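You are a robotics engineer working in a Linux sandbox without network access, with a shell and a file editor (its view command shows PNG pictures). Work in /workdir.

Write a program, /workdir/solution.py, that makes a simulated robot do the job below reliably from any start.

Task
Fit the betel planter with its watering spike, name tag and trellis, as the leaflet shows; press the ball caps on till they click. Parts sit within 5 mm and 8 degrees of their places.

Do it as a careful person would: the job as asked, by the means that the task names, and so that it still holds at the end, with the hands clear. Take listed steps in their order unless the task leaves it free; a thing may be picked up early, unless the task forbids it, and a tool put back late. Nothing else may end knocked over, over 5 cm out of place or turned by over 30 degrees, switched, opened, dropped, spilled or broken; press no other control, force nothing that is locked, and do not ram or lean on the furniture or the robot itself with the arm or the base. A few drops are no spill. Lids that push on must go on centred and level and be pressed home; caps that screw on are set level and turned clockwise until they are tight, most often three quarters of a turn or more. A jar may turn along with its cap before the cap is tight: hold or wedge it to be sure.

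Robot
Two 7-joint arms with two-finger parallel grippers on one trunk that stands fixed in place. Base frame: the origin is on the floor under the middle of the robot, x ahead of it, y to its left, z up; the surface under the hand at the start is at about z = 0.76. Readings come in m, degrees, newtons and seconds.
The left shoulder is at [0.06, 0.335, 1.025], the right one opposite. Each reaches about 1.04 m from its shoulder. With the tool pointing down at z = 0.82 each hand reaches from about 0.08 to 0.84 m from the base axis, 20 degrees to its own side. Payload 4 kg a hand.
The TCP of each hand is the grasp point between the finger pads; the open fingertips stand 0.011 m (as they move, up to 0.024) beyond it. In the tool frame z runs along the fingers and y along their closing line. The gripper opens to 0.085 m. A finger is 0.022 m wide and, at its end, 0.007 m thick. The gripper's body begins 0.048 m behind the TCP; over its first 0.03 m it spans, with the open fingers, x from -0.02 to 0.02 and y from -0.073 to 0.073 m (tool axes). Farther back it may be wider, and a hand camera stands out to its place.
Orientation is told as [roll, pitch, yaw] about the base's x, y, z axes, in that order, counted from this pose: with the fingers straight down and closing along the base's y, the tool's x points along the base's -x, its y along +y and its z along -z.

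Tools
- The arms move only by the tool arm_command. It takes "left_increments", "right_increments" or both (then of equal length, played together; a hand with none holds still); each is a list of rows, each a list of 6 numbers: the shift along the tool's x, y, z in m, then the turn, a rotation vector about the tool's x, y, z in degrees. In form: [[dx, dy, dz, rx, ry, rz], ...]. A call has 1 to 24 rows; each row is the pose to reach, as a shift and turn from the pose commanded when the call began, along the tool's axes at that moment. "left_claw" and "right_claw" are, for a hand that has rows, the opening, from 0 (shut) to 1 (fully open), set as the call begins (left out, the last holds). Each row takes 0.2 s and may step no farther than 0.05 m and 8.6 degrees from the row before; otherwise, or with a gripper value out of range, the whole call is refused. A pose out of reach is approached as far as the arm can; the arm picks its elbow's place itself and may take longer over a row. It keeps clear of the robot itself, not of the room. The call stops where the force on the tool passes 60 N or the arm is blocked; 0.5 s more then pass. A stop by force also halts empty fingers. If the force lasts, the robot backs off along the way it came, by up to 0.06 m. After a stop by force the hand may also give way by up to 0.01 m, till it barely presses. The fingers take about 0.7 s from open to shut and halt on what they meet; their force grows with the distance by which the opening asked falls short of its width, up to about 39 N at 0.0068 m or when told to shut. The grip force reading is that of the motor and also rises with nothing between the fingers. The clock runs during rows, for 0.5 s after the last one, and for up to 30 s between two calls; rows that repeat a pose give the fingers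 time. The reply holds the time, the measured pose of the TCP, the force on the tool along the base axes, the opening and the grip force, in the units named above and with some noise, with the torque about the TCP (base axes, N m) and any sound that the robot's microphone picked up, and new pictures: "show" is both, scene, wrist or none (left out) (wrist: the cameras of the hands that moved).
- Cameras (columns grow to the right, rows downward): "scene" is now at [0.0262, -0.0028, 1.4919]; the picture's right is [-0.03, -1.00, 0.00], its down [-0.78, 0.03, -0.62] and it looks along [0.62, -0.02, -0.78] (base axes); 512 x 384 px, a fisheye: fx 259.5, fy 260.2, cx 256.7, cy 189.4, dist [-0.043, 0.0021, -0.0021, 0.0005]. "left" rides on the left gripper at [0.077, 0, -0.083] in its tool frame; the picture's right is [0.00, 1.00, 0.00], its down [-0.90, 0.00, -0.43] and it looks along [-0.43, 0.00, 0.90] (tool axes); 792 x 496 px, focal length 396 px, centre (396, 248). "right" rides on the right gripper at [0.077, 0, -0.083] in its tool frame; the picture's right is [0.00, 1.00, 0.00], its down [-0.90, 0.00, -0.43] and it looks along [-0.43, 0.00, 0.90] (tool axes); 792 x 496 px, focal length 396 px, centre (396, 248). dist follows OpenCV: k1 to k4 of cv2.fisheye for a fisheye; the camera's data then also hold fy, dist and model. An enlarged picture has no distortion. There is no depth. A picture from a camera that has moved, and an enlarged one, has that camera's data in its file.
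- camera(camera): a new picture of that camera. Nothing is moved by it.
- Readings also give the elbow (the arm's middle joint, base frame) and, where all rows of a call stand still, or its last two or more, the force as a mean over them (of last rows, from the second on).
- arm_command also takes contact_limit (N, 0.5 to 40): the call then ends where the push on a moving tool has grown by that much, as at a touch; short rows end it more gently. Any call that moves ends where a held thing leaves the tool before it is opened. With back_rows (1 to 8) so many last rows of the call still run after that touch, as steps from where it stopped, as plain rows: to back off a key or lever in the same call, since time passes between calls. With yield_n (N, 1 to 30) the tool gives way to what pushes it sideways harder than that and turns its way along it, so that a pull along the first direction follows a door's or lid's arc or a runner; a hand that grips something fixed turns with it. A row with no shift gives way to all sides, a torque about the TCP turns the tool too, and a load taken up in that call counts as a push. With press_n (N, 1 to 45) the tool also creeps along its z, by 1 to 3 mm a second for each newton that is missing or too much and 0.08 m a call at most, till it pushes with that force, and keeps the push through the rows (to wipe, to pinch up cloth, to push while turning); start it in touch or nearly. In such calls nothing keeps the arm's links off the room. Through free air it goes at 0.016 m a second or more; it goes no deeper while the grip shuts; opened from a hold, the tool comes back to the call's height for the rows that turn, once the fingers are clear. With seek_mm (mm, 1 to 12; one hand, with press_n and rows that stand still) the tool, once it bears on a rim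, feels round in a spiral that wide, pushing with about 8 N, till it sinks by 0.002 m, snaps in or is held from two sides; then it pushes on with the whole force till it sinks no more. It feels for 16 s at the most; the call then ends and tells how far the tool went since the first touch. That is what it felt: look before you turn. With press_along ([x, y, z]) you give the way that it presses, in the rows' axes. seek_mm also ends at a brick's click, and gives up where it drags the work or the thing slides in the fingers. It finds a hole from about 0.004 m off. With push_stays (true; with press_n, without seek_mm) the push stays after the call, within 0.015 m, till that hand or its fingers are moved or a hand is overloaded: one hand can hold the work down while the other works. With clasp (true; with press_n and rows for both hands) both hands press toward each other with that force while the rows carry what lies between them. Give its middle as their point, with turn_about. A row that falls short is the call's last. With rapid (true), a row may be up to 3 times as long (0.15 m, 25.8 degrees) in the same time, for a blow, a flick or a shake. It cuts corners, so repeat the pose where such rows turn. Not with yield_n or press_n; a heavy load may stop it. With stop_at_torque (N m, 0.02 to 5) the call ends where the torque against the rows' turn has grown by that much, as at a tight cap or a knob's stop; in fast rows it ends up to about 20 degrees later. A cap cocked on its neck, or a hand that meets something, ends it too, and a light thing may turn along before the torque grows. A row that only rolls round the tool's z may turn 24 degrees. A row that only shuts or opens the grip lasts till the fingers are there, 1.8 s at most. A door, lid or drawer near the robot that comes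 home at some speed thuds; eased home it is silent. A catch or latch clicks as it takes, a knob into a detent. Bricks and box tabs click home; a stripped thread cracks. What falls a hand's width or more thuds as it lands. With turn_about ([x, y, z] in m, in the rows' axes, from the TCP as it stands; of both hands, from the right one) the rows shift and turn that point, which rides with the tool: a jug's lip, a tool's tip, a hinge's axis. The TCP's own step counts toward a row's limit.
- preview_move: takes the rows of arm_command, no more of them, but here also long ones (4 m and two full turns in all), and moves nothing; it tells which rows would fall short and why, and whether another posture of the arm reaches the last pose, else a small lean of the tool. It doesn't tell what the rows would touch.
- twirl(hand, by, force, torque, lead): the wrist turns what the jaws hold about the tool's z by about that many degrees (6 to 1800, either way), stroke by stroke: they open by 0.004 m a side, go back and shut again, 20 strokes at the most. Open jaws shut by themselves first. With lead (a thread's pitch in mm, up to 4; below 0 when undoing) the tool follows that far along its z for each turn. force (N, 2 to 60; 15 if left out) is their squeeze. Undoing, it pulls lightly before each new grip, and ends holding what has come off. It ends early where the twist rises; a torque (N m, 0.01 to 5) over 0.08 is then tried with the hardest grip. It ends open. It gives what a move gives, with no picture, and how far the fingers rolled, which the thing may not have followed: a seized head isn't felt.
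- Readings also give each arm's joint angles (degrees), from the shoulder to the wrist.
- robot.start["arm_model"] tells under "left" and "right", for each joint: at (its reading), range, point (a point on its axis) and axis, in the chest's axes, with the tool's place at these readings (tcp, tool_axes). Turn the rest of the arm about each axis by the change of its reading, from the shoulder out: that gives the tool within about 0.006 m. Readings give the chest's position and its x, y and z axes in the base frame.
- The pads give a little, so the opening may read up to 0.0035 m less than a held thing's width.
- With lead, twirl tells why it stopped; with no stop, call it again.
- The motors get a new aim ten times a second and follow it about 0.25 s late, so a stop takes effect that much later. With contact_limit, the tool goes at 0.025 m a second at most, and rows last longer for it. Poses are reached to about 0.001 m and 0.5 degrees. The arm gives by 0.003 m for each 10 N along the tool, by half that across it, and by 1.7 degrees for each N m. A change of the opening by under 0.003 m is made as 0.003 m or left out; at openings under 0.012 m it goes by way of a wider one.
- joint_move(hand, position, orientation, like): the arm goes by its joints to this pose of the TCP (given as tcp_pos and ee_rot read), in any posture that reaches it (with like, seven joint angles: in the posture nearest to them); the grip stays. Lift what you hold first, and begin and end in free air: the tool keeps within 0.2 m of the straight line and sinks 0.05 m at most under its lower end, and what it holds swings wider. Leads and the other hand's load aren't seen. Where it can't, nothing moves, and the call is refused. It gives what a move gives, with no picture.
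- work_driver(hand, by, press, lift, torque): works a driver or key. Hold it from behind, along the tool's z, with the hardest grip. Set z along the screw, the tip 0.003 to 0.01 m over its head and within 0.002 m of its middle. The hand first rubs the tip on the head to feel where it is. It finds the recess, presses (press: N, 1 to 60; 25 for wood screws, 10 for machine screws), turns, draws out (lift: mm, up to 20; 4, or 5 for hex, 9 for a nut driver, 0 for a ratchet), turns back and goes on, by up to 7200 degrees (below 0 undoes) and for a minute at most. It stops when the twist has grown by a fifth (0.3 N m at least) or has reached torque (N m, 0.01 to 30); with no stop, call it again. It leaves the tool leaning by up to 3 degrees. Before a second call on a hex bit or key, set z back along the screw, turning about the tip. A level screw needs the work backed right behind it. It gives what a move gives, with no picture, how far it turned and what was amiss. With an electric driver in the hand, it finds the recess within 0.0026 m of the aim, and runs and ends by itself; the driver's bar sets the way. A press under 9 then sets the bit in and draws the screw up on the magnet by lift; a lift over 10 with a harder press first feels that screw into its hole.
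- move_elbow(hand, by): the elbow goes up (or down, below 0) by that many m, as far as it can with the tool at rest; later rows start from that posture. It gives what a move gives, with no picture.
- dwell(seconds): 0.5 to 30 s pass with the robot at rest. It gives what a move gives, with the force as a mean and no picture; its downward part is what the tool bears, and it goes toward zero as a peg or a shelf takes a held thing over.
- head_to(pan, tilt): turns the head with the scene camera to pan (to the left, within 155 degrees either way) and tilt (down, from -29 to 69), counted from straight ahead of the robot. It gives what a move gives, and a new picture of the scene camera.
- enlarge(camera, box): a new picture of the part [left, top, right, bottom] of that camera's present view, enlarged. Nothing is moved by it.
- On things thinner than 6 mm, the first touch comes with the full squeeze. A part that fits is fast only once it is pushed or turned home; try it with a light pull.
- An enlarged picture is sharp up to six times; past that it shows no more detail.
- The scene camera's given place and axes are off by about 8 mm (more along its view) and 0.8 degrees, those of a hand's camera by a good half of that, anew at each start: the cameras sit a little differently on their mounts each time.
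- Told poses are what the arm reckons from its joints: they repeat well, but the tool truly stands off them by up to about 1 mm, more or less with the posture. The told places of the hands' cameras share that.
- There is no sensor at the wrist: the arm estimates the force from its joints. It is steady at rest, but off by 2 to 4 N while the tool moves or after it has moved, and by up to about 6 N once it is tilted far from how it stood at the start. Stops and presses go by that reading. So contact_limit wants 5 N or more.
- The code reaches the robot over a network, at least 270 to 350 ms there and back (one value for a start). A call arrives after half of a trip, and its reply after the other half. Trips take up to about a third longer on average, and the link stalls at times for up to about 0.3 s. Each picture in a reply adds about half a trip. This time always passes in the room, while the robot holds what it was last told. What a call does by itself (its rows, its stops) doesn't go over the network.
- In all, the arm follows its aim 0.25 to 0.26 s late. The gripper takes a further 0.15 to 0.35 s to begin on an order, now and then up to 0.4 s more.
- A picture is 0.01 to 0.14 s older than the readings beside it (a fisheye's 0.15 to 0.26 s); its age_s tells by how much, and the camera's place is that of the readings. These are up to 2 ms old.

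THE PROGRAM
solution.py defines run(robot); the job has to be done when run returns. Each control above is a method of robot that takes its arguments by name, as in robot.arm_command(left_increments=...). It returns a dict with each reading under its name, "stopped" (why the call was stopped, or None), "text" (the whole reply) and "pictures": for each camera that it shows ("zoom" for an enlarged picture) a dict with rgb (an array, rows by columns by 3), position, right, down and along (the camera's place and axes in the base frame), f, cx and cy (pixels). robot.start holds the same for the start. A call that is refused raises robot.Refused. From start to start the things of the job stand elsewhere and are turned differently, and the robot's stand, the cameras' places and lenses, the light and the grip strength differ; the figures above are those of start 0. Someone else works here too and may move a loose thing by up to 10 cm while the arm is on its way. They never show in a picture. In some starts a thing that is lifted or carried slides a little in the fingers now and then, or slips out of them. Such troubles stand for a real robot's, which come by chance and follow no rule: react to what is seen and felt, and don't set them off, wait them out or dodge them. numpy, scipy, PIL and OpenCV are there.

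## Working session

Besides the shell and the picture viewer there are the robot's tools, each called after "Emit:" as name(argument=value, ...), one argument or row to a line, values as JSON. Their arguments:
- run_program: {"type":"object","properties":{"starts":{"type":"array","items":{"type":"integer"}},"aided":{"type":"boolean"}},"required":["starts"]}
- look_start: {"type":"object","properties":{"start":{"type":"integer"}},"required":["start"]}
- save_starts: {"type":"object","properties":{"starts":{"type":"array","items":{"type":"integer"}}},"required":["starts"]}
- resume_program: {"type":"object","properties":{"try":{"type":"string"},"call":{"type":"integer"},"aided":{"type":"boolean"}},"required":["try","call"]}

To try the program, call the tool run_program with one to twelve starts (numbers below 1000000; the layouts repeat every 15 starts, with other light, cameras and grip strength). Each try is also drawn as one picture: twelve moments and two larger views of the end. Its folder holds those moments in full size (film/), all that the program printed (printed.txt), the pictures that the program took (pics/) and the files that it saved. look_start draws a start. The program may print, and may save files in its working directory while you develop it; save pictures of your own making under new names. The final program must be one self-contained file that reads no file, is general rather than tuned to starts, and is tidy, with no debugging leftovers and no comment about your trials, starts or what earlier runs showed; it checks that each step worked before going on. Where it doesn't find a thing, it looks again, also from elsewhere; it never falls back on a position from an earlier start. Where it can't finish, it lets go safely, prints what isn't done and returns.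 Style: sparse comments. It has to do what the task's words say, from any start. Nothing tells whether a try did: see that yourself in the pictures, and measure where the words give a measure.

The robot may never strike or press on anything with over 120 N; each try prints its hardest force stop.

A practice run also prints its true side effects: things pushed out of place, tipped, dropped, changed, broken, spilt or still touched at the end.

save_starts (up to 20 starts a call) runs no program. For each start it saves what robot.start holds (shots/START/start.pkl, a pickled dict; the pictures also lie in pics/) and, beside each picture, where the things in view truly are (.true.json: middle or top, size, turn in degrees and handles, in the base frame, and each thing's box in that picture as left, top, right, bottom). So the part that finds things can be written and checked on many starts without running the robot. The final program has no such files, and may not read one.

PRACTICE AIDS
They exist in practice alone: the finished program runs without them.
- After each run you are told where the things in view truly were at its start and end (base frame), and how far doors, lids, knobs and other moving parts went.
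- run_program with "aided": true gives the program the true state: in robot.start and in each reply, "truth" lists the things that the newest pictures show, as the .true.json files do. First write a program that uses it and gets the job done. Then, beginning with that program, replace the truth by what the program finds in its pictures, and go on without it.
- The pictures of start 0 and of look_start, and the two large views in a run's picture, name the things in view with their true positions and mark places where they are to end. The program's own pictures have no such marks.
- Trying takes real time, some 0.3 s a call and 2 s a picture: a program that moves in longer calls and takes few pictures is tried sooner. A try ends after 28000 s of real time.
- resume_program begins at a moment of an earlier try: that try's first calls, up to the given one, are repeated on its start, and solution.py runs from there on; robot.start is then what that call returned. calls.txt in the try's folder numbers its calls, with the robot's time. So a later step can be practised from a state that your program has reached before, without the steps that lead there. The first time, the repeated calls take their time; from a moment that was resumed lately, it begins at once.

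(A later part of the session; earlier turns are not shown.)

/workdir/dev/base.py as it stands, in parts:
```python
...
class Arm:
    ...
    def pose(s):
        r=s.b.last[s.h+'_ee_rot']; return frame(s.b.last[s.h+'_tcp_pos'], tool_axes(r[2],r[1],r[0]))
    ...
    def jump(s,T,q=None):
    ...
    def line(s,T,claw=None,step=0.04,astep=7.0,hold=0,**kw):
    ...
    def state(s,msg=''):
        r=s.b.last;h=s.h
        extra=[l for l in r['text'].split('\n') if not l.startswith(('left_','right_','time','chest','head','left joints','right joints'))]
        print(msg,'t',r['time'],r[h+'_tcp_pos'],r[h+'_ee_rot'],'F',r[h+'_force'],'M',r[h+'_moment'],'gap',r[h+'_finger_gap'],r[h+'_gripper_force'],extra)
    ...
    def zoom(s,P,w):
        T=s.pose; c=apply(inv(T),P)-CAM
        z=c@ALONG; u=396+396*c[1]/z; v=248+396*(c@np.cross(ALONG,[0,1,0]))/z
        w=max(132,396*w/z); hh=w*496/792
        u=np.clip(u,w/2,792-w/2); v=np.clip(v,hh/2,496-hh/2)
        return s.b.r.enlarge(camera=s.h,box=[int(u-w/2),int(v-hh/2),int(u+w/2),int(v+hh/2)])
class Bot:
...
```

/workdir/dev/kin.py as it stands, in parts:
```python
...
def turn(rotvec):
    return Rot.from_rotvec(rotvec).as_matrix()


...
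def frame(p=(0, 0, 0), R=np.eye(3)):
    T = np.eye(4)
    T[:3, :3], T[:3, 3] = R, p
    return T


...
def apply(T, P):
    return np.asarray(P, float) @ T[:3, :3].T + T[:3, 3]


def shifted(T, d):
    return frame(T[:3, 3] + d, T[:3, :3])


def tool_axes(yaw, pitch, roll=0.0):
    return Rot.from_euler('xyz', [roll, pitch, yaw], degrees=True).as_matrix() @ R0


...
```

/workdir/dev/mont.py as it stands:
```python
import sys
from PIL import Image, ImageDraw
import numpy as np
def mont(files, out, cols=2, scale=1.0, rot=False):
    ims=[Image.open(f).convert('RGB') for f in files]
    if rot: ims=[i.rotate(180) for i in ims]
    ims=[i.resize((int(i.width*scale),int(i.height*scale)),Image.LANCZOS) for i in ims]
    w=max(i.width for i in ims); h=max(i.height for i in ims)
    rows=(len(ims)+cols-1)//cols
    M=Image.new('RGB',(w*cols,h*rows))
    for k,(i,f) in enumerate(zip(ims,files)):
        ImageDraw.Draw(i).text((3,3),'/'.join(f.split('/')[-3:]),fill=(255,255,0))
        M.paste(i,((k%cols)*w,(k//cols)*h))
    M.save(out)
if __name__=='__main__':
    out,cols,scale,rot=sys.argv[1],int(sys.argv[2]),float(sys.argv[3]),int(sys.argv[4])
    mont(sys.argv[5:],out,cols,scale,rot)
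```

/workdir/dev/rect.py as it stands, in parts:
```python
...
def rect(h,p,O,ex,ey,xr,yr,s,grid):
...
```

View /workdir/pics/a.png

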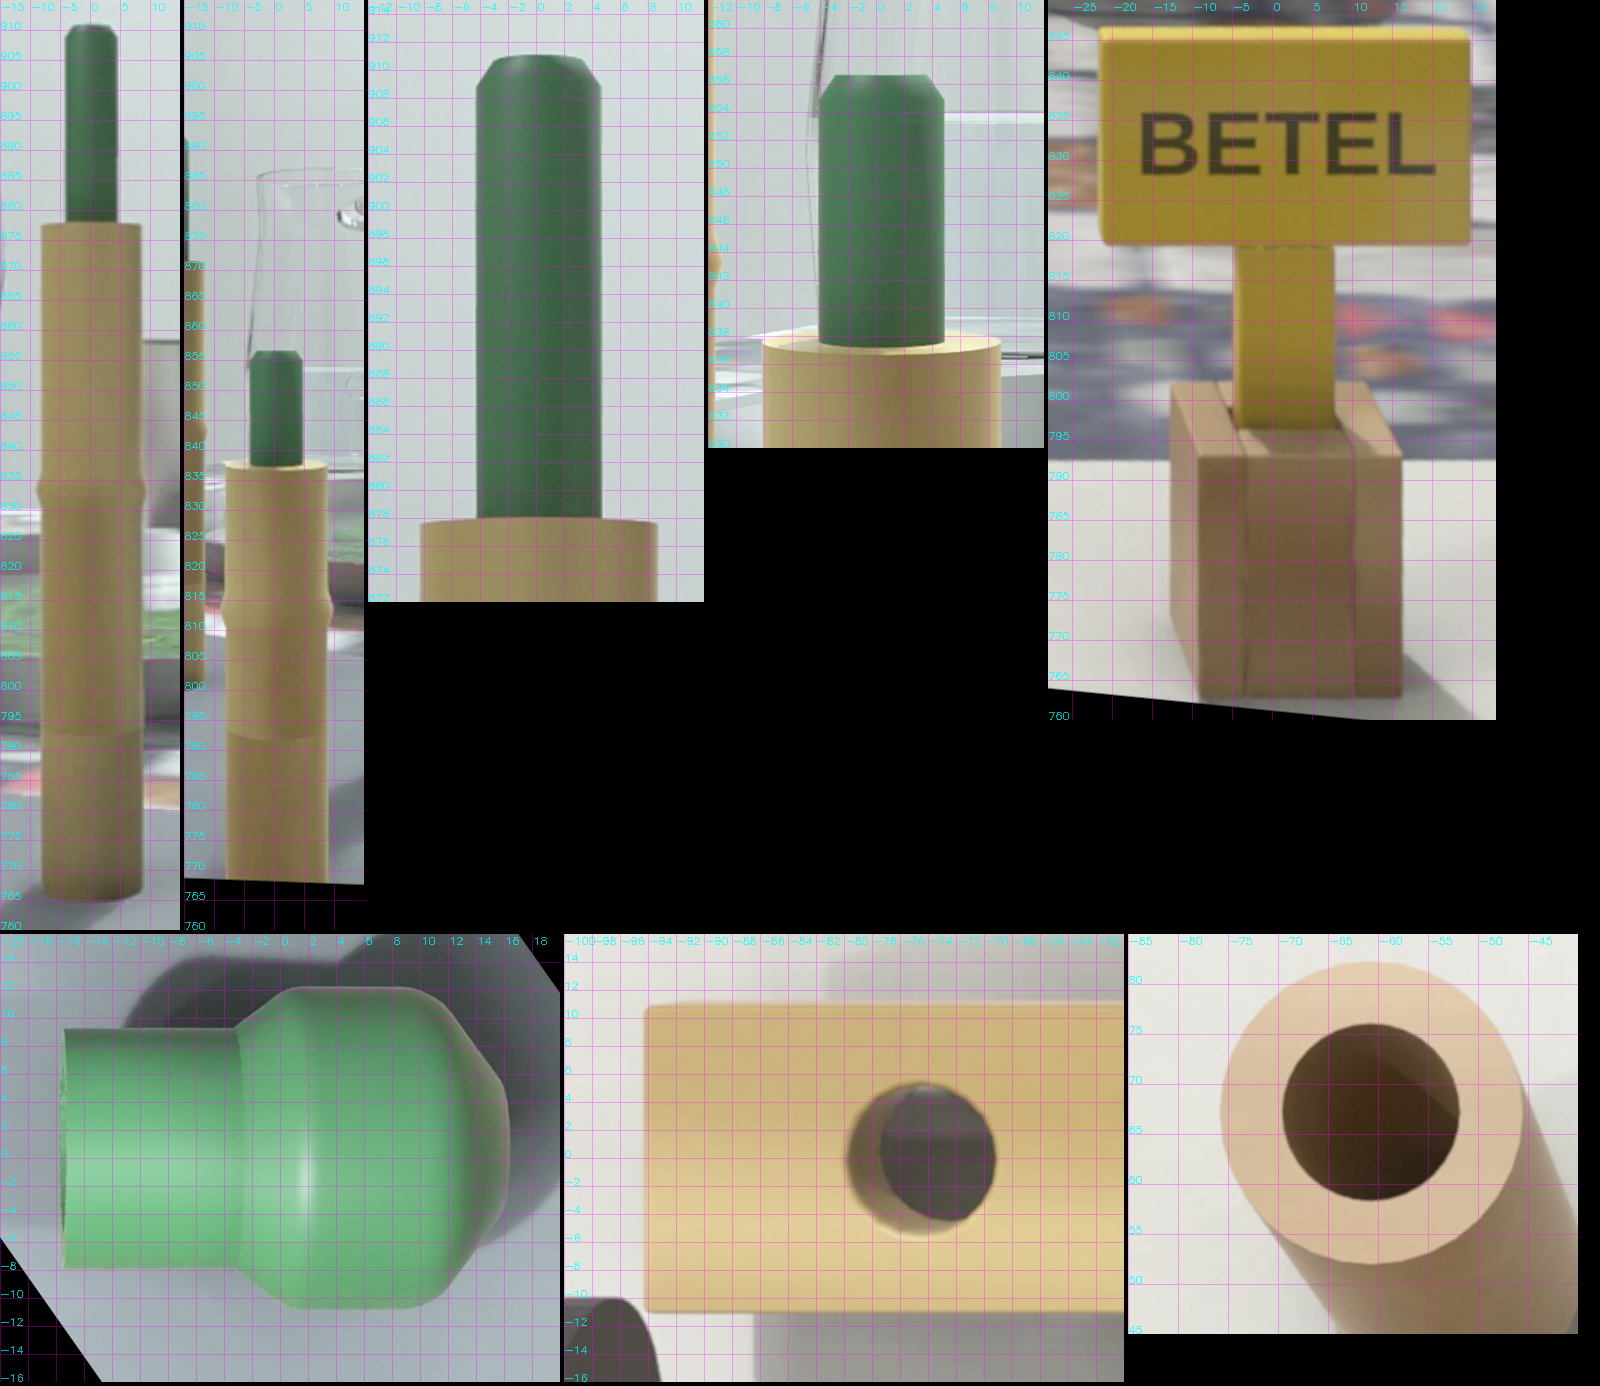

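View /workdir/pics/b.png

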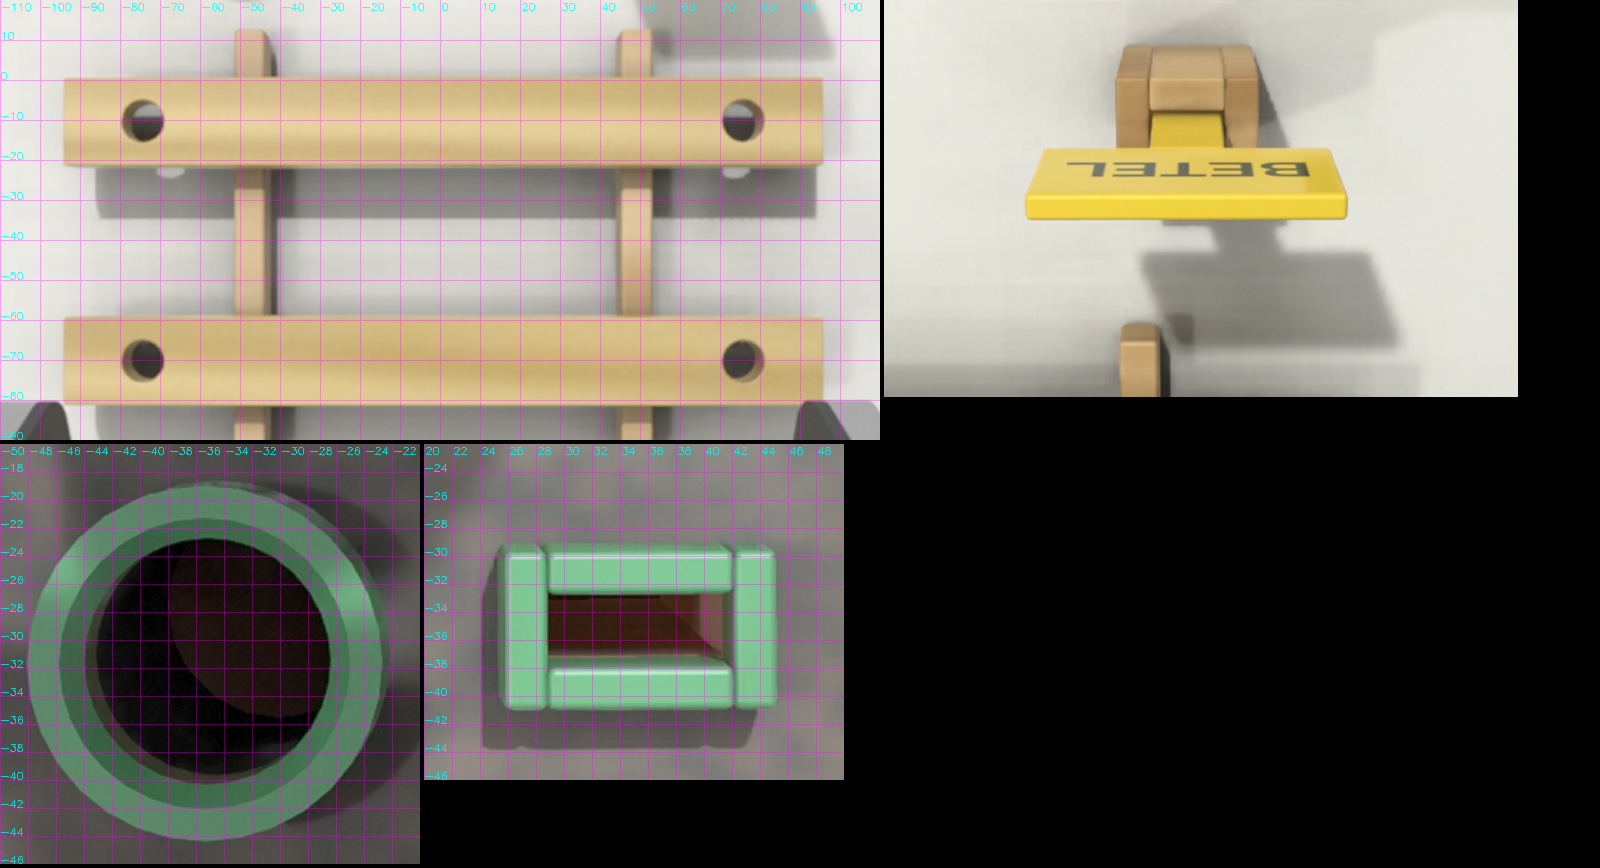

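```bash
cd /workdir
cat > dev/t1.py <<'EOF'
def run(robot):
    b = Bot(robot); L,R=b.left,b.right
    a=np.radians(-61); PL=frame(np.array([0.612,-0.053,0])+turn([0,0,a])@[0,-0.00105,0],turn([0,0,np.radians(-60.67)]))
    def tr():
        r=robot.camera(camera='scene')
        print('   ',[(t['name'],t['centre'],t['tilt'],t['yaw']) for t in r['truth'] if t['centre'][2]>0.83 and abs(t['centre'][1]+0.05)<0.15])
    def pick(A,T,op,lift=0.1,jump=False):
        if jump: A.jump(shifted(T,[0,0,0.14]))
        A.line(shifted(T,[0,0,0.14]),claw=op); A.line(T,step=0.02,hold=1); A.state('at')
        A.line(T,claw=0,hold=1); A.state('shut')
        A.line(shifted(T,[0,0,0.03]),step=0.005); A.state('up')
        A.line(shifted(T,[0,0,lift]),show='wrist'); A.state('up')
    def put(A,T,op,depth,lim=8):
        A.line(shifted(T,[0,0,0.12])); A.line(shifted(T,[0,0,depth+0.008]),hold=2,show='wrist'); A.state('hover')
        A.line(shifted(T,[0,0,-0.006]),step=0.004,contact_limit=lim); A.state('in'); print('   dz',(A.pose[2,3]-T[2,3])*1e3)
        b.last=robot.dwell(seconds=0.5); A.state('rest')
        tr()
    def leave(A,op):
        A.line(A.aim,claw=op,hold=2); A.state('open'); A.line(shifted(A.aim,[0,0,0.05]),step=0.02); tr()
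    L.jump(frame([0.5,0.3,1.1],tool_axes(180,40)))
    R.jump(frame([0.45,-0.35,1.05],tool_axes(180,10)))
    pick(R,frame([0.4507,-0.431,0.823],tool_axes(180,0)),0.06,0.2)
    put(R,frame(apply(PL,[-0.0353,-0.0304,0.805+0.063]),tool_axes(180+29.3,0)),0.055,0.034); leave(R,0.05)
    R.line(shifted(R.aim,[0,0,0.08]))
    R.line(frame([0.664,-0.423,1.0],tool_axes(274,0)))
    pick(R,frame([0.664,-0.4238,0.843],tool_axes(274,0)),0.07,0.17)
    put(R,frame(apply(PL,[0.035,-0.0341,0.80+0.075]),tool_axes(299.3-90,0))if 0 else frame(apply(PL,[0.035,-0.0341,0.80+0.075]),tool_axes(299.33,0)),0.02,0.04); leave(R,0.02)
    R.line(shifted(R.aim,[0,0,0.08]))
    R.line(frame([0.5,-0.37,1.0],tool_axes(274,0)))
    for (x,y),px in (((0.613,0.2609),0.075),((0.615,0.346),-0.075)):
        pick(L,frame([x,y,0.868],tool_axes(180,60)),0.04,0.2)
        put(L,frame(apply(PL,[px,0,0.849+0.1]),tool_axes(140,60)),0.04,0.025); leave(L,0.04)
        L.line(shifted(L.aim,[0,0,0.08]))
    L.line(frame([0.45,0.3,1.1],tool_axes(180,60)))
    pick(R,frame([0.525,-0.373,0.796],tool_axes(274,0)),0.04,0.3)
    put(R,frame(apply(PL,[0,0,0.963+0.014]),tool_axes(299.33,0)),0.04,0.033); leave(R,0.04)
    R.line(shifted(R.aim,[0,0,0.08]))
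    R.line(frame([0.5,-0.37,1.1],tool_axes(274,0)))
    for (x,y),px in (((0.523,0.2628),0.075),((0.525,0.348),-0.075)):
        pick(L,frame([x,y,0.828],tool_axes(180,60)),0.04,0.3)
        put(L,frame(apply(PL,[px,0,0.967+0.06]),tool_axes(140,60)),0.04,0.025); leave(L,0.04)
        L.line(shifted(L.aim,[0,0,0.08]))
    L.line(frame([0.45,0.3,1.15],tool_axes(180,60)))
    pick(R,frame([0.585,-0.369,0.796],tool_axes(274,0)),0.04,0.32)
    put(R,frame(apply(PL,[0,0,1.041+0.014]),tool_axes(299.33,0)),0.04,0.019); leave(R,0.04)
    R.line(frame([0.5,-0.37,1.12],tool_axes(274,0)))
EOF
cat dev/kin.py dev/base.py dev/t1.py > solution.py
```

```text
(no output)
```

Emit:
run_program(
  starts=[0],
  aided=true,
)

```text
start 0: the program ran to its end; ended at 245 s after 119 calls; force stops 0; side effects: none; picture: runs/008_start0/film.png
truly, at the start (base frame, m): betel planter middle [0.612, -0.053, 0.854], turned -61.0 degrees; long cane middle [0.615, 0.346, 0.839], turned -91.0 degrees; rung middle [0.525, -0.373, 0.782], turned -86.0 degrees; short cane middle [0.525, 0.348, 0.812], turned -91.0 degrees; long cane middle [0.613, 0.261, 0.839], turned -91.0 degrees; rung middle [0.585, -0.369, 0.782], turned -86.0 degrees; short cane middle [0.523, 0.263, 0.812], turned -91.0 degrees; watering spike middle [0.45, -0.431, 0.794], turned 64.0 degrees; name tag middle [0.664, -0.423, 0.807], turned -86.0 degrees; ball cap middle [0.567, 0.162, 0.78], turned 145.0 degrees; ball cap middle [0.479, 0.41, 0.78], turned -30.0 degrees; cane board middle [0.553, 0.263, 0.775], turned -91.0 degrees; rung board middle [0.595, -0.368, 0.782], turned -86.0 degrees
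truly, at the end (base frame, m): betel planter middle [0.612, -0.053, 0.854], turned -61.0 degrees; long cane middle [0.575, 0.012, 0.921], turned -130.0 degrees; rung middle [0.612, -0.053, 0.964], turned -61.0 degrees; short cane middle [0.525, 0.348, 0.812], turned -91.0 degrees; long cane middle [0.649, -0.118, 0.921], turned -132.0 degrees; rung middle [0.612, -0.052, 0.972], turned -61.0 degrees; short cane middle [0.523, 0.263, 0.812], turned -91.0 degrees; watering spike middle [0.568, -0.037, 0.839], turned 93.0 degrees; name tag middle [0.638, -0.08, 0.84], turned -71.0 degrees; ball cap middle [0.568, 0.164, 0.78], turned 88.0 degrees; ball cap middle [0.48, 0.412, 0.78], turned 26.0 degrees; rung board middle [0.594, -0.368, 0.782], turned -86.0 degrees; cane board middle [0.553, 0.262, 0.775], turned -91.0 degrees
68, -0.037, 0.839], 0, 93.0), ('name tag', [0.638, -0.08, 0.84], 94, -71.0), ('leaflet', [0.881, -0.053, 0.893], 0, -85.0)]
open t 210.8 [0.5753, 0.012, 1.0207] [0.5, 59.8, 140.4] F [-2.1, -0.3, 0.1] M [-0.19, -0.55, 0.43] gap 0.04 0.2 []
    [('betel planter', [0.612, -0.053, 0.854], 0, -61.0), ('long cane', [0.576, 0.013, 0.921], 0, -131.0), ('rung', [0.612, -0.053, 0.964], 0, -61.0), ('long cane', [0.649, -0.118, 0.922], 0, -132.0), ('watering spike', [0.568, -0.037, 0.839], 0, 93.0), ('name tag', [0.638, -0.08, 0.84], 94, -71.0), ('leaflet', [0.881, -0.053, 0.893], 0, -85.0)]
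at t 221.0 [0.5839, -0.3701, 0.7959] [-0.1, -0.1, -86.0] F [-0.9, 0.5, 1.5] M [-0.24, -0.01, 0.1] gap 0.0403 0.0 []
shut t 222.7 [0.584, -0.3701, 0.7964] [-0.1, -0.1, -86.0] F [-0.9, 0.4, 1.5] M [-0.23, -0.04, 0.11] gap 0.0221 38.9 []
up t 224.9 [0.5848, -0.3698, 0.8272] [-0.1, -0.1, -86.0] F [-0.6, 0.8, 0.6] M [-0.26, 0.11, -0.05] gap 0.0221 38.9 []
up t 228.1 [0.5842, -0.3687, 1.1162] [-0.1, -0.1, -86.0] F [0.0, 0.9, -0.3] M [-0.3, 0.07, 0.23] gap 0.0221 37.9 []
STOP None ['right hand out of reach, approached as far as the arm can: row 7 (row 7: joint 6 at its end (1 is at the shoulder); short by 0.018 m and 1.0 degrees)']
hover t 232.8 [0.6109, -0.0534, 1.0822] [0.0, -0.1, -60.7] F [0.1, 0.5, 0.5] M [-0.2, 0.04, 0.14] gap 0.0221 38.7 []
in t 236.4 [0.611, -0.0536, 1.05] [0.0, -0.1, -60.7] F [-0.6, -0.3, 0.5] M [-0.09, -0.04, 0.17] gap 0.0221 39.1 []
   dz -4.999999999999893
rest t 237.7 [0.6111, -0.0537, 1.0497] [0.0, -0.1, -60.7] F [-0.4, -0.3, 0.3] M [-0.09, -0.02, 0.17] gap 0.0221 38.4 []
    [('betel planter', [0.612, -0.053, 0.854], 0, -61.0), ('long cane', [0.576, 0.013, 0.921], 0, -131.0), ('rung', [0.612, -0.053, 0.964], 0, -61.0), ('long cane', [0.649, -0.118, 0.922], 0, -132.0), ('rung', [0.611, -0.052, 1.035], 0, -61.0), ('watering spike', [0.568, -0.037, 0.839], 0, 93.0), ('name tag', [0.638, -0.08, 0.84], 94, -71.0), ('leaflet', [0.881, -0.053, 0.893], 0, -85.0)]
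open t 240.2 [0.6111, -0.0537, 1.0498] [0.0, -0.1, -60.7] F [-0.5, -0.3, 0.7] M [-0.09, -0.04, 0.16] gap 0.0403 0.0 []
    [('betel planter', [0.612, -0.053, 0.854], 0, -61.0), ('long cane', [0.575, 0.012, 0.921], 0, -130.0), ('rung', [0.612, -0.053, 0.964], 0, -61.0), ('long cane', [0.649, -0.118, 0.921], 0, -132.0), ('rung', [0.612, -0.052, 0.972], 0, -61.0), ('watering spike', [0.568, -0.037, 0.839], 0, 93.0), ('name tag', [0.638, -0.08, 0.84], 94, -71.0), ('leaflet', [0.881, -0.053, 0.893], 0, -85.0)]
```

```bash
cd /workdir; python3 - <<'EOF'
import re
for l in open('runs/008_start0/printed.txt'):
    l=l.rstrip()
    if l.startswith('    [('):
        t=eval(l); l='      '+str([(n[:6],c,a) for n,c,a,y in t if n not in('leaflet','betel planter')][-3:])
    l=re.sub(r' M \[.*?\]','',l).replace(', ',',')
    if not l.startswith(('up','at','rest','open')): print(l[:190])
EOF
```

```text
jump left 9.0 s dq [ -14.  -18.    7.   32.   -2.  -55. -161.] err [-3.  0. -3. -0. -1.  0.  1.] [0.5 0.2 0.2] None
jump right 8.2 s dq [ -30.  -14.    9.   15.   -9.  -14. -142.] err [ 4. -1.  5.  0. -1. -0.  1.] [-0.4  0.2  0.4] None
shut t 23.5 [0.4505,-0.4307,0.8227] [0.0,-0.1,-179.8] F [-0.4,0.6,0.5] gap 0.0356 38.4 []
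hover t 32.6 [0.5671,-0.0378,0.9097] [0.0,-0.1,-150.7] F [-0.5,0.5,1.3] gap 0.0356 38.0 []
STOP stopped in row 13 (right hand): the force on the tool changed by as much as was asked; the commanded pose now lies on the row's line,as far along as the tool got []
in t 36.6 [0.5684,-0.0368,0.8681] [0.0,0.0,-150.7] F [-0.9,2.4,0.4] gap 0.0356 38.4 ["stopped in row 13 (right hand): the force on the tool changed by as much as was asked; the commanded pos
   dz 0.09999999999987796
      [('wateri',[0.568,-0.037,0.839],0)]
      [('wateri',[0.568,-0.037,0.839],0)]
shut t 52.8 [0.6631,-0.4247,0.8424] [0.1,0.0,-86.0] F [1.4,0.4,0.6] gap 0.0039 35.1 []
hover t 61.3 [0.5973,-0.1018,0.9224] [-0.1,0.1,-60.7] F [-0.4,0.3,2.0] gap 0.0039 35.1 []
STOP stopped in row 5 (right hand): the force on the tool changed by as much as was asked; the commanded pose now lies on the row's line,as far along as the tool got []
in t 63.3 [0.5975,-0.1015,0.9153] [-0.1,0.0,-60.7] F [-1.2,1.2,1.4] gap 0.0039 34.9 ["stopped in row 5 (right hand): the force on the tool changed by as much as was asked; the commanded pose
   dz 40.300000000000004
      [('wateri',[0.568,-0.037,0.839],0),('name t',[0.597,-0.1,0.88],0)]
      [('wateri',[0.568,-0.037,0.839],0),('name t',[0.638,-0.08,0.84],94)]
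shut t 82.4 [0.6128,0.2615,0.8681] [0.2,59.9,-179.5] F [-1.2,0.5,0.7] gap 0.0164 38.6 []
hover t 91.7 [0.6481,-0.1179,0.9818] [0.1,59.8,140.2] F [-2.7,-0.6,1.2] gap 0.0164 39.0 []
STOP stopped in row 10 (left hand): the force on the tool changed by as much as was asked; the commanded pose now lies on the row's line,as far along as the tool got []
in t 95.1 [0.648,-0.1188,0.9503] [-0.1,60.0,140.0] F [-3.1,-1.1,1.2] gap 0.0164 38.7 ["stopped in row 10 (left hand): the force on the tool changed by as much as was asked; the commanded pos
   dz 1.3000000000000789
      [('long c',[0.649,-0.119,0.922],0),('wateri',[0.568,-0.037,0.839],0),('name t',[0.638,-0.08,0.84],94)]
      [('long c',[0.649,-0.118,0.922],0),('wateri',[0.568,-0.037,0.839],0),('name t',[0.638,-0.08,0.84],94)]
shut t 110.2 [0.6153,0.3464,0.8673] [-0.3,59.8,179.6] F [-2.1,0.1,-0.1] gap 0.0164 38.5 []
hover t 119.8 [0.5754,0.0124,0.9818] [0.3,59.8,140.3] F [-2.6,-0.7,0.3] gap 0.0164 39.2 []
STOP stopped in row 10 (left hand): the force on the tool changed by as much as was asked; the commanded pose now lies on the row's line,as far along as the tool got []
in t 123.1 [0.5747,0.0121,0.9496] [0.0,60.0,140.0] F [-2.9,-0.5,0.9] gap 0.0164 39.0 ["stopped in row 10 (left hand): the force on the tool changed by as much as was asked; the commanded pos
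   dz 0.6000000000000449
      [('long c',[0.649,-0.118,0.921],0),('wateri',[0.568,-0.037,0.839],0),('name t',[0.638,-0.08,0.84],94)]
      [('long c',[0.649,-0.118,0.921],0),('wateri',[0.568,-0.037,0.839],0),('name t',[0.638,-0.08,0.84],94)]
shut t 142.7 [0.5258,-0.3731,0.7958] [0.2,-0.1,-86.0] F [0.2,-0.1,1.4] gap 0.0216 38.7 []
hover t 151.9 [0.6114,-0.0535,1.0173] [-0.1,-0.3,-60.7] F [0.4,-0.2,0.2] gap 0.0216 38.6 []
STOP stopped in row 12 (right hand): the force on the tool changed by as much as was asked; the commanded pose now lies on the row's line,as far along as the tool got []
in t 155.6 [0.612,-0.0531,0.9777] [0.2,-0.1,-60.7] F [-0.4,0.7,0.6] gap 0.0216 38.7 ["stopped in row 12 (right hand): the force on the tool changed by as much as was asked; the commanded pos
   dz 0.7000000000000339
      [('long c',[0.649,-0.118,0.922],0),('wateri',[0.568,-0.037,0.839],0),('name t',[0.638,-0.08,0.84],94)]
      [('long c',[0.649,-0.118,0.922],0),('wateri',[0.568,-0.037,0.839],0),('name t',[0.638,-0.08,0.84],94)]
STOP None ['left hand out of reach,approached as far as the arm can: row 3 (row 3: joint 4 at its end (1 is at the shoulder); short by 0.01 m and 0.0 degrees)']
STOP None ['left hand out of reach,approached as far as the arm can: row 1 (row 1: joint 4 at its end (1 is at the shoulder); short by 0.011 m and 0.0 degrees)']
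STOP None ['left hand out of reach,approached as far as the arm can: row 1 (row 1: joint 4 at its end (1 is at the shoulder); short by 0.033 m and 0.0 degrees)']
shut t 171.5 [0.5054,0.2725,1.0006] [0.2,58.8,-179.7] F [-0.3,-0.2,-1.5] gap 0.0 31.1 ['left hand out of reach,approached as far as the arm can: row 1 (row 1: joint 4 at its end (1 is at the
STOP None ['left hand out of reach,approached as far as the arm can: row 2 (row 2: joint 4 at its end (1 is at the shoulder); short by 0.005 m and 0.0 degrees)']
hover t 179.5 [0.6491,-0.1189,1.0598] [-0.1,59.9,140.0] F [-2.0,0.0,1.2] gap 0.0 31.6 []
in t 182.5 [0.6493,-0.1188,1.0204] [-0.1,59.8,140.0] F [-2.4,0.0,-0.4] gap 0.0 31.9 []
   dz -6.599999999999939
      [('long c',[0.649,-0.118,0.922],0),('wateri',[0.568,-0.037,0.839],0),('name t',[0.638,-0.08,0.84],94)]
      [('long c',[0.649,-0.118,0.922],0),('wateri',[0.568,-0.037,0.839],0),('name t',[0.638,-0.08,0.84],94)]
STOP None ['left hand out of reach,approached as far as the arm can: row 13 (row 13: joint 4 at its end (1 is at the shoulder); short by 0.031 m and 2.0 degrees)']
STOP None ['left hand out of reach,approached as far as the arm can: row 1 (row 1: joint 4 at its end (1 is at the shoulder); short by 0.015 m and 0.0 degrees)']
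STOP None ['left hand out of reach,approached as far as the arm can: row 1 (row 1: joint 4 at its end (1 is at the shoulder); short by 0.034 m and 1.0 degrees)']
shut t 196.0 [0.5355,0.3229,0.9722] [-0.2,59.2,177.8] F [-1.8,0.8,0.5] gap 0.0 31.2 ['left hand out of reach,approached as far as the arm can: row 1 (row 1: joint 4 at its end (1 is at the s
STOP None ['left hand out of reach,approached as far as the arm can: row 2 (row 2: joint 4 at its end (1 is at the shoulder); short by 0.006 m and 0.0 degrees)']
hover t 204.0 [0.5754,0.0116,1.0602] [0.4,59.8,140.3] F [-3.4,-0.2,-0.6] gap 0.0 31.5 []
in t 207.0 [0.5752,0.0118,1.0204] [0.5,59.7,140.4] F [-2.3,-0.3,0.0] gap 0.0 31.1 []
   dz -6.599999999999939
      [('long c',[0.649,-0.118,0.922],0),('wateri',[0.568,-0.037,0.839],0),('name t',[0.638,-0.08,0.84],94)]
      [('long c',[0.649,-0.118,0.922],0),('wateri',[0.568,-0.037,0.839],0),('name t',[0.638,-0.08,0.84],94)]
shut t 222.7 [0.584,-0.3701,0.7964] [-0.1,-0.1,-86.0] F [-0.9,0.4,1.5] gap 0.0221 38.9 []
STOP None ['right hand out of reach,approached as far as the arm can: row 7 (row 7: joint 6 at its end (1 is at the shoulder); short by 0.018 m and 1.0 degrees)']
hover t 232.8 [0.6109,-0.0534,1.0822] [0.0,-0.1,-60.7] F [0.1,0.5,0.5] gap 0.0221 38.7 []
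in t 236.4 [0.611,-0.0536,1.05] [0.0,-0.1,-60.7] F [-0.6,-0.3,0.5] gap 0.0221 39.1 []
   dz -4.999999999999893
      [('rung',[0.611,-0.052,1.035],0),('wateri',[0.568,-0.037,0.839],0),('name t',[0.638,-0.08,0.84],94)]
      [('rung',[0.612,-0.052,0.972],0),('wateri',[0.568,-0.037,0.839],0),('name t',[0.638,-0.08,0.84],94)]
```

View /workdir/runs/008_start0/film.png

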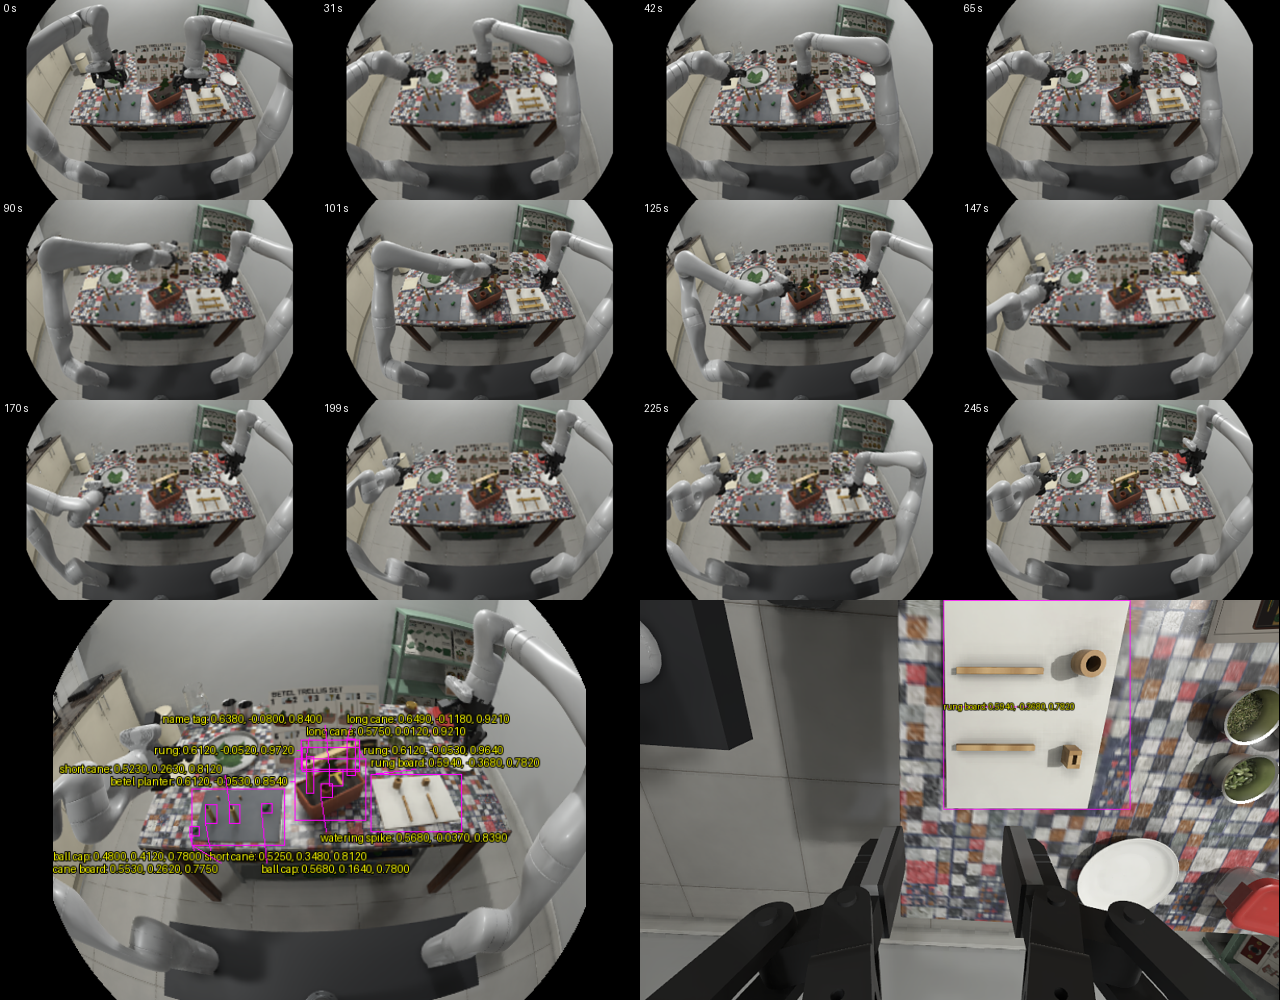

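```bash
cd /workdir; ls runs/008_start0/pics/ | grep -E '(left|right).png' | tr '\n' ' '; python3 dev/mont.py pics/a.png 2 1 0 $(ls runs/008_start0/pics/*{left,right}.png | sort | sed -n '4p;6p;8p;12p')
```

```text
000_left.png 000_right.png 010_right.png 013_right.png 029_right.png 031_right.png 047_left.png 050_left.png 064_left.png 067_left.png 082_right.png 085_right.png 100_left.png 102_left.png 115_left.png 118_left.png 132_right.png 134_right.png 
```

View /workdir/pics/a.png

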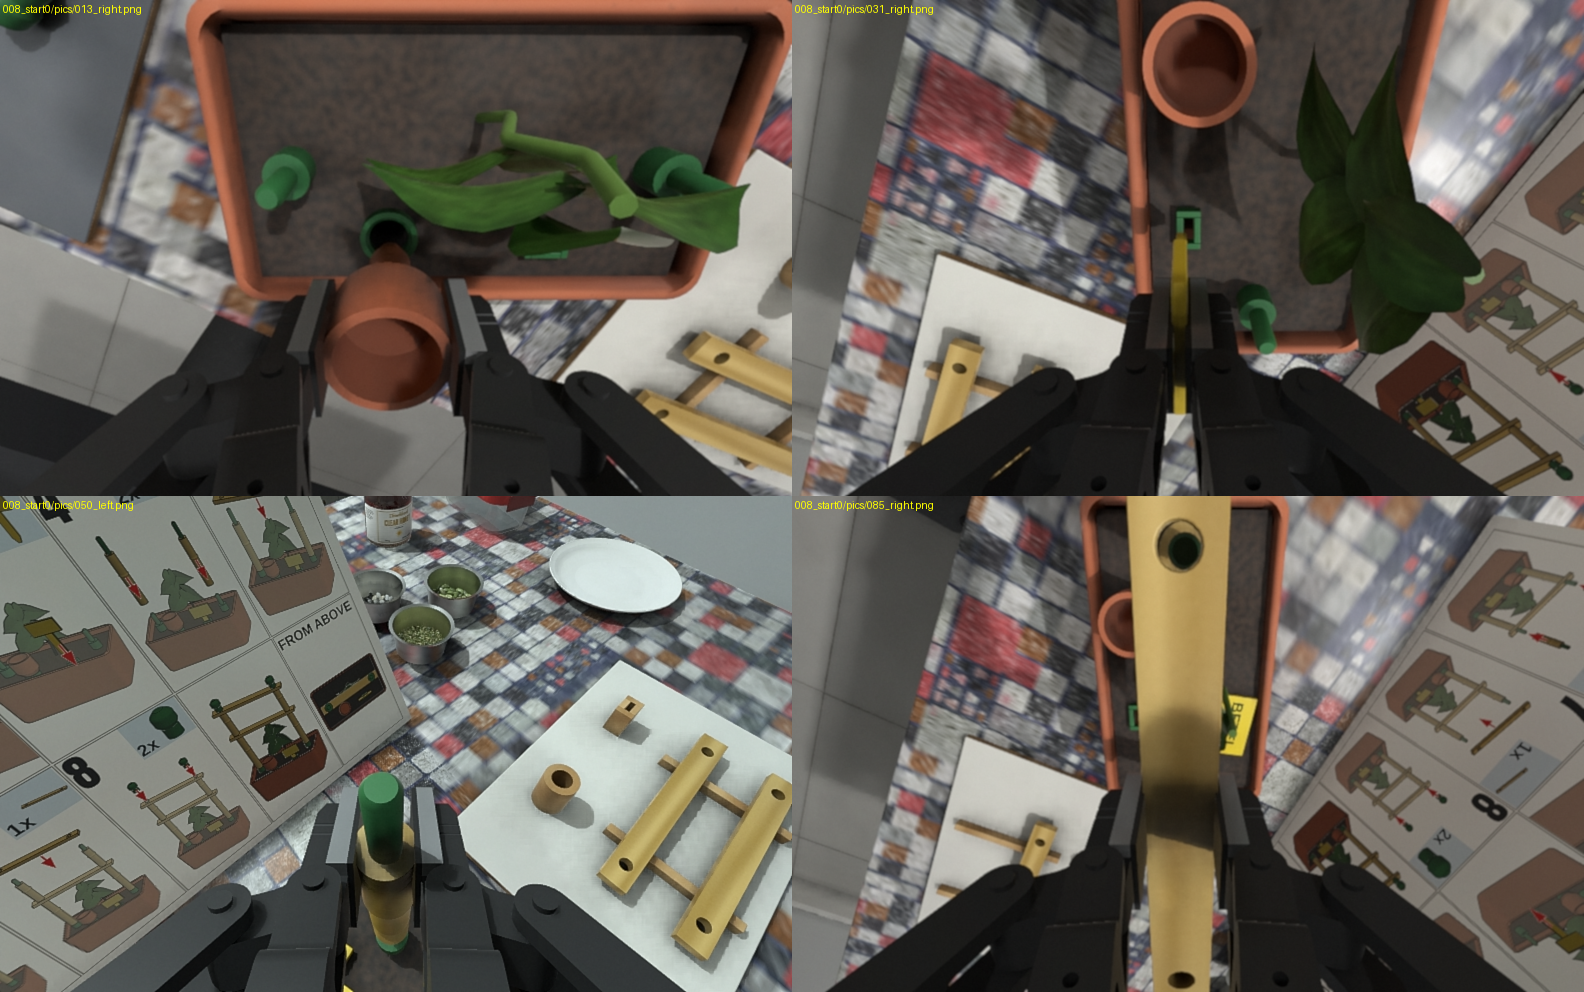

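```bash
cd /workdir
awk '$2>58 && $2<66 || $2>155 && $2<168' runs/008_start0/calls.txt
cat > dev/t1.py <<'EOF'
def run(robot):
    robot.start.setdefault('arm_model',None)
    b = Bot(robot); L,R=b.left,b.right
    def tr():
        r=robot.camera(camera='scene')
        print('   ',[(t['name'],t['centre'],t['tilt'],t['yaw']) for t in r['truth'] if t['centre'][2]>0.83 and abs(t['centre'][1]+0.05)<0.15 and t['name']!='leaflet'])
    R.state('start')
    T=R.pose
    R.zoom([0.599,-0.1,0.845],0.05)
    R.line(shifted(T,[0,0,-0.012]),step=0.002,contact_limit=6); R.state('touch')
    R.line(R.aim,hold=3,press_n=10,seek_mm=3); R.state('seek'); print(b.last['text'])
    tr()
    R.line(shifted(R.aim,[0,0,-0.045]),step=0.004,contact_limit=8); R.state('down'); tr()
    R.line(R.aim,claw=0.02,hold=2); R.state('open'); R.line(shifted(R.aim,[0,0,0.05]),step=0.02); tr()
EOF
cat dev/kin.py dev/base.py dev/t1.py > solution.py
```

```text
23 59.7 s arm_command
24 61.3 s arm_command
25 63.3 s arm_command
26 64.6 s dwell
27 64.9 s camera
69 155.6 s arm_command
70 156.9 s dwell
71 157.2 s camera
72 159.2 s arm_command
73 160.6 s arm_command
74 160.9 s camera
75 162.6 s arm_command
76 165.6 s arm_command
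```

Emit:
resume_program(
  try="runs/008_start0",
  call=24,
  aided=true,
)

```text
start 0: the program ran to its end; ended at 80 s after 9 calls; force stops 0; side effects: none; picture: runs/009_start0/film.png
truly, at the start (base frame, m): betel planter middle [0.612, -0.053, 0.854], turned -61.0 degrees; long cane middle [0.615, 0.346, 0.839], turned -91.0 degrees; rung middle [0.525, -0.373, 0.782], turned -86.0 degrees; short cane middle [0.525, 0.348, 0.812], turned -91.0 degrees; long cane middle [0.613, 0.261, 0.839], turned -91.0 degrees; rung middle [0.585, -0.369, 0.782], turned -86.0 degrees; short cane middle [0.523, 0.263, 0.812], turned -91.0 degrees; watering spike middle [0.45, -0.431, 0.794], turned 64.0 degrees; name tag middle [0.664, -0.423, 0.807], turned -86.0 degrees; ball cap middle [0.567, 0.162, 0.78], turned 145.0 degrees; ball cap middle [0.479, 0.41, 0.78], turned -30.0 degrees; cane board middle [0.553, 0.263, 0.775], turned -91.0 degrees; rung board middle [0.595, -0.368, 0.782], turned -86.0 degrees
truly, at the end (base frame, m): betel planter middle [0.614, -0.052, 0.854], turned -60.0 degrees; long cane middle [0.615, 0.346, 0.839], turned -91.0 degrees; rung middle [0.524, -0.373, 0.782], turned -86.0 degrees; short cane middle [0.525, 0.348, 0.812], turned -91.0 degrees; long cane middle [0.613, 0.261, 0.839], turned -91.0 degrees; rung middle [0.584, -0.369, 0.782], turned -86.0 degrees; short cane middle [0.523, 0.263, 0.812], turned -91.0 degrees; watering spike middle [0.569, -0.036, 0.839], turned 94.0 degrees; name tag middle [0.601, -0.098, 0.839], turned -61.0 degrees; ball cap middle [0.567, 0.162, 0.78], turned 145.0 degrees; ball cap middle [0.479, 0.41, 0.78], turned -30.0 degrees; leaflet middle [0.881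, -0.053, 0.893], turned -85.0 degrees; rung board middle [0.594, -0.368, 0.782], turned -86.0 degrees; cane board middle [0.553, 0.263, 0.775], turned -91.0 degrees; steel cup of fennel seeds middle [0.88, -0.35, 0.78], turned -90.0 degrees
sank and bears again, or is held from two sides; the commanded pose is now the measured one []
seek t 73.2 [0.598, -0.1013, 0.8847] [3.5, 0.4, -60.6] F [-1.8, -3.1, 2.8] M [0.07, -0.52, 0.02] gap 0.0039 35.3 ['the right tool went since the first touch: [0.0002, 0.0, -0.0306]', 'stopped in row 4 (right hand): it sank and bears again, or is held from two sides; the commanded pose is now the measured one']
time: 73.2
left_tcp_pos: [0.5004, 0.3001, 1.1001]
left_ee_rot: [0.0, 39.8, -179.9]
left_force: [-1.7, 1.1, -0.7]
left_mean force: [-2.16, 1.12, -0.27]
left_moment: [-0.34, -0.46, -0.16]
left_finger_gap: 0.0853
left_gripper_force: 0.0
left_joint angles: [-14.8, -7.1, -18.6, 116.1, 1.4, 31.0, -5.6]
left_elbow: [0.006, 0.322, 1.4419]
right_tcp_pos: [0.598, -0.1013, 0.8847]
right_ee_rot: [3.5, 0.4, -60.6]
right_force: [-1.8, -3.1, 2.8]
right_mean force: [-1.24, -1.06, 6.63]
right_moment: [0.07, -0.52, 0.02]
right_finger_gap: 0.0039
right_gripper_force: 35.3
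right_joint angles: [0.1, 51.2, -46.8, 72.9, 37.6, 67.5, 71.6]
right_elbow: [0.3851, -0.337, 1.2919]
right joints allow a turn about the tool's z of: [300.0, -120.0]
the right tool went since the first touch: [0.0002, 0.0, -0.0306]
chest position: [-0.0001, 0.0002, 1.0247]
chest axes: [[1.0, 0.0, 0.0], [0.0, 1.0, 0.0], [0.0, 0.0, 1.0]]
head pan, tilt: [-2.0, 51.4]
stopped in row 4 (right hand): it sank and bears again, or is held from two sides; the commanded pose is now the measured one
    [('betel planter', [0.613, -0.053, 0.854], 0, -61.0), ('watering spike', [0.568, -0.037, 0.839], 0, 93.0), ('name tag', [0.599, -0.099, 0.85], 3, -61.0)]
STOP stopped in row 3 (right hand): the force on the tool changed by as much as was asked; the commanded pose now lies on the row's line, as far along as the tool got []
down t 75.1 [0.5983, -0.1012, 0.8846] [3.6, 0.5, -60.6] F [0.8, -0.3, -0.6] M [-0.32, 0.08, 0.1] gap 0.0039 35.2 ["stopped in row 3 (right hand): the force on the tool changed by as much as was asked; the commanded pose now lies on the row's line, as far along as the tool got"]
    [('betel planter', [0.613, -0.052, 0.854], 0, -61.0), ('watering spike', [0.569, -0.036, 0.839], 0, 93.0), ('name tag', [0.599, -0.099, 0.849], 3, -61.0)]
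open t 77.4 [0.5965, -0.1026, 0.884] [3.5, 0.5, -60.7] F [-2.1, -4.0, 0.7] M [0.3, -0.19, -0.02] gap 0.0195 0.0 []
    [('betel planter', [0.614, -0.052, 0.854], 0, -60.0), ('watering spike', [0.569, -0.036, 0.839], 0, 94.0), ('name tag', [0.601, -0.098, 0.839], 0, -61.0)]
```

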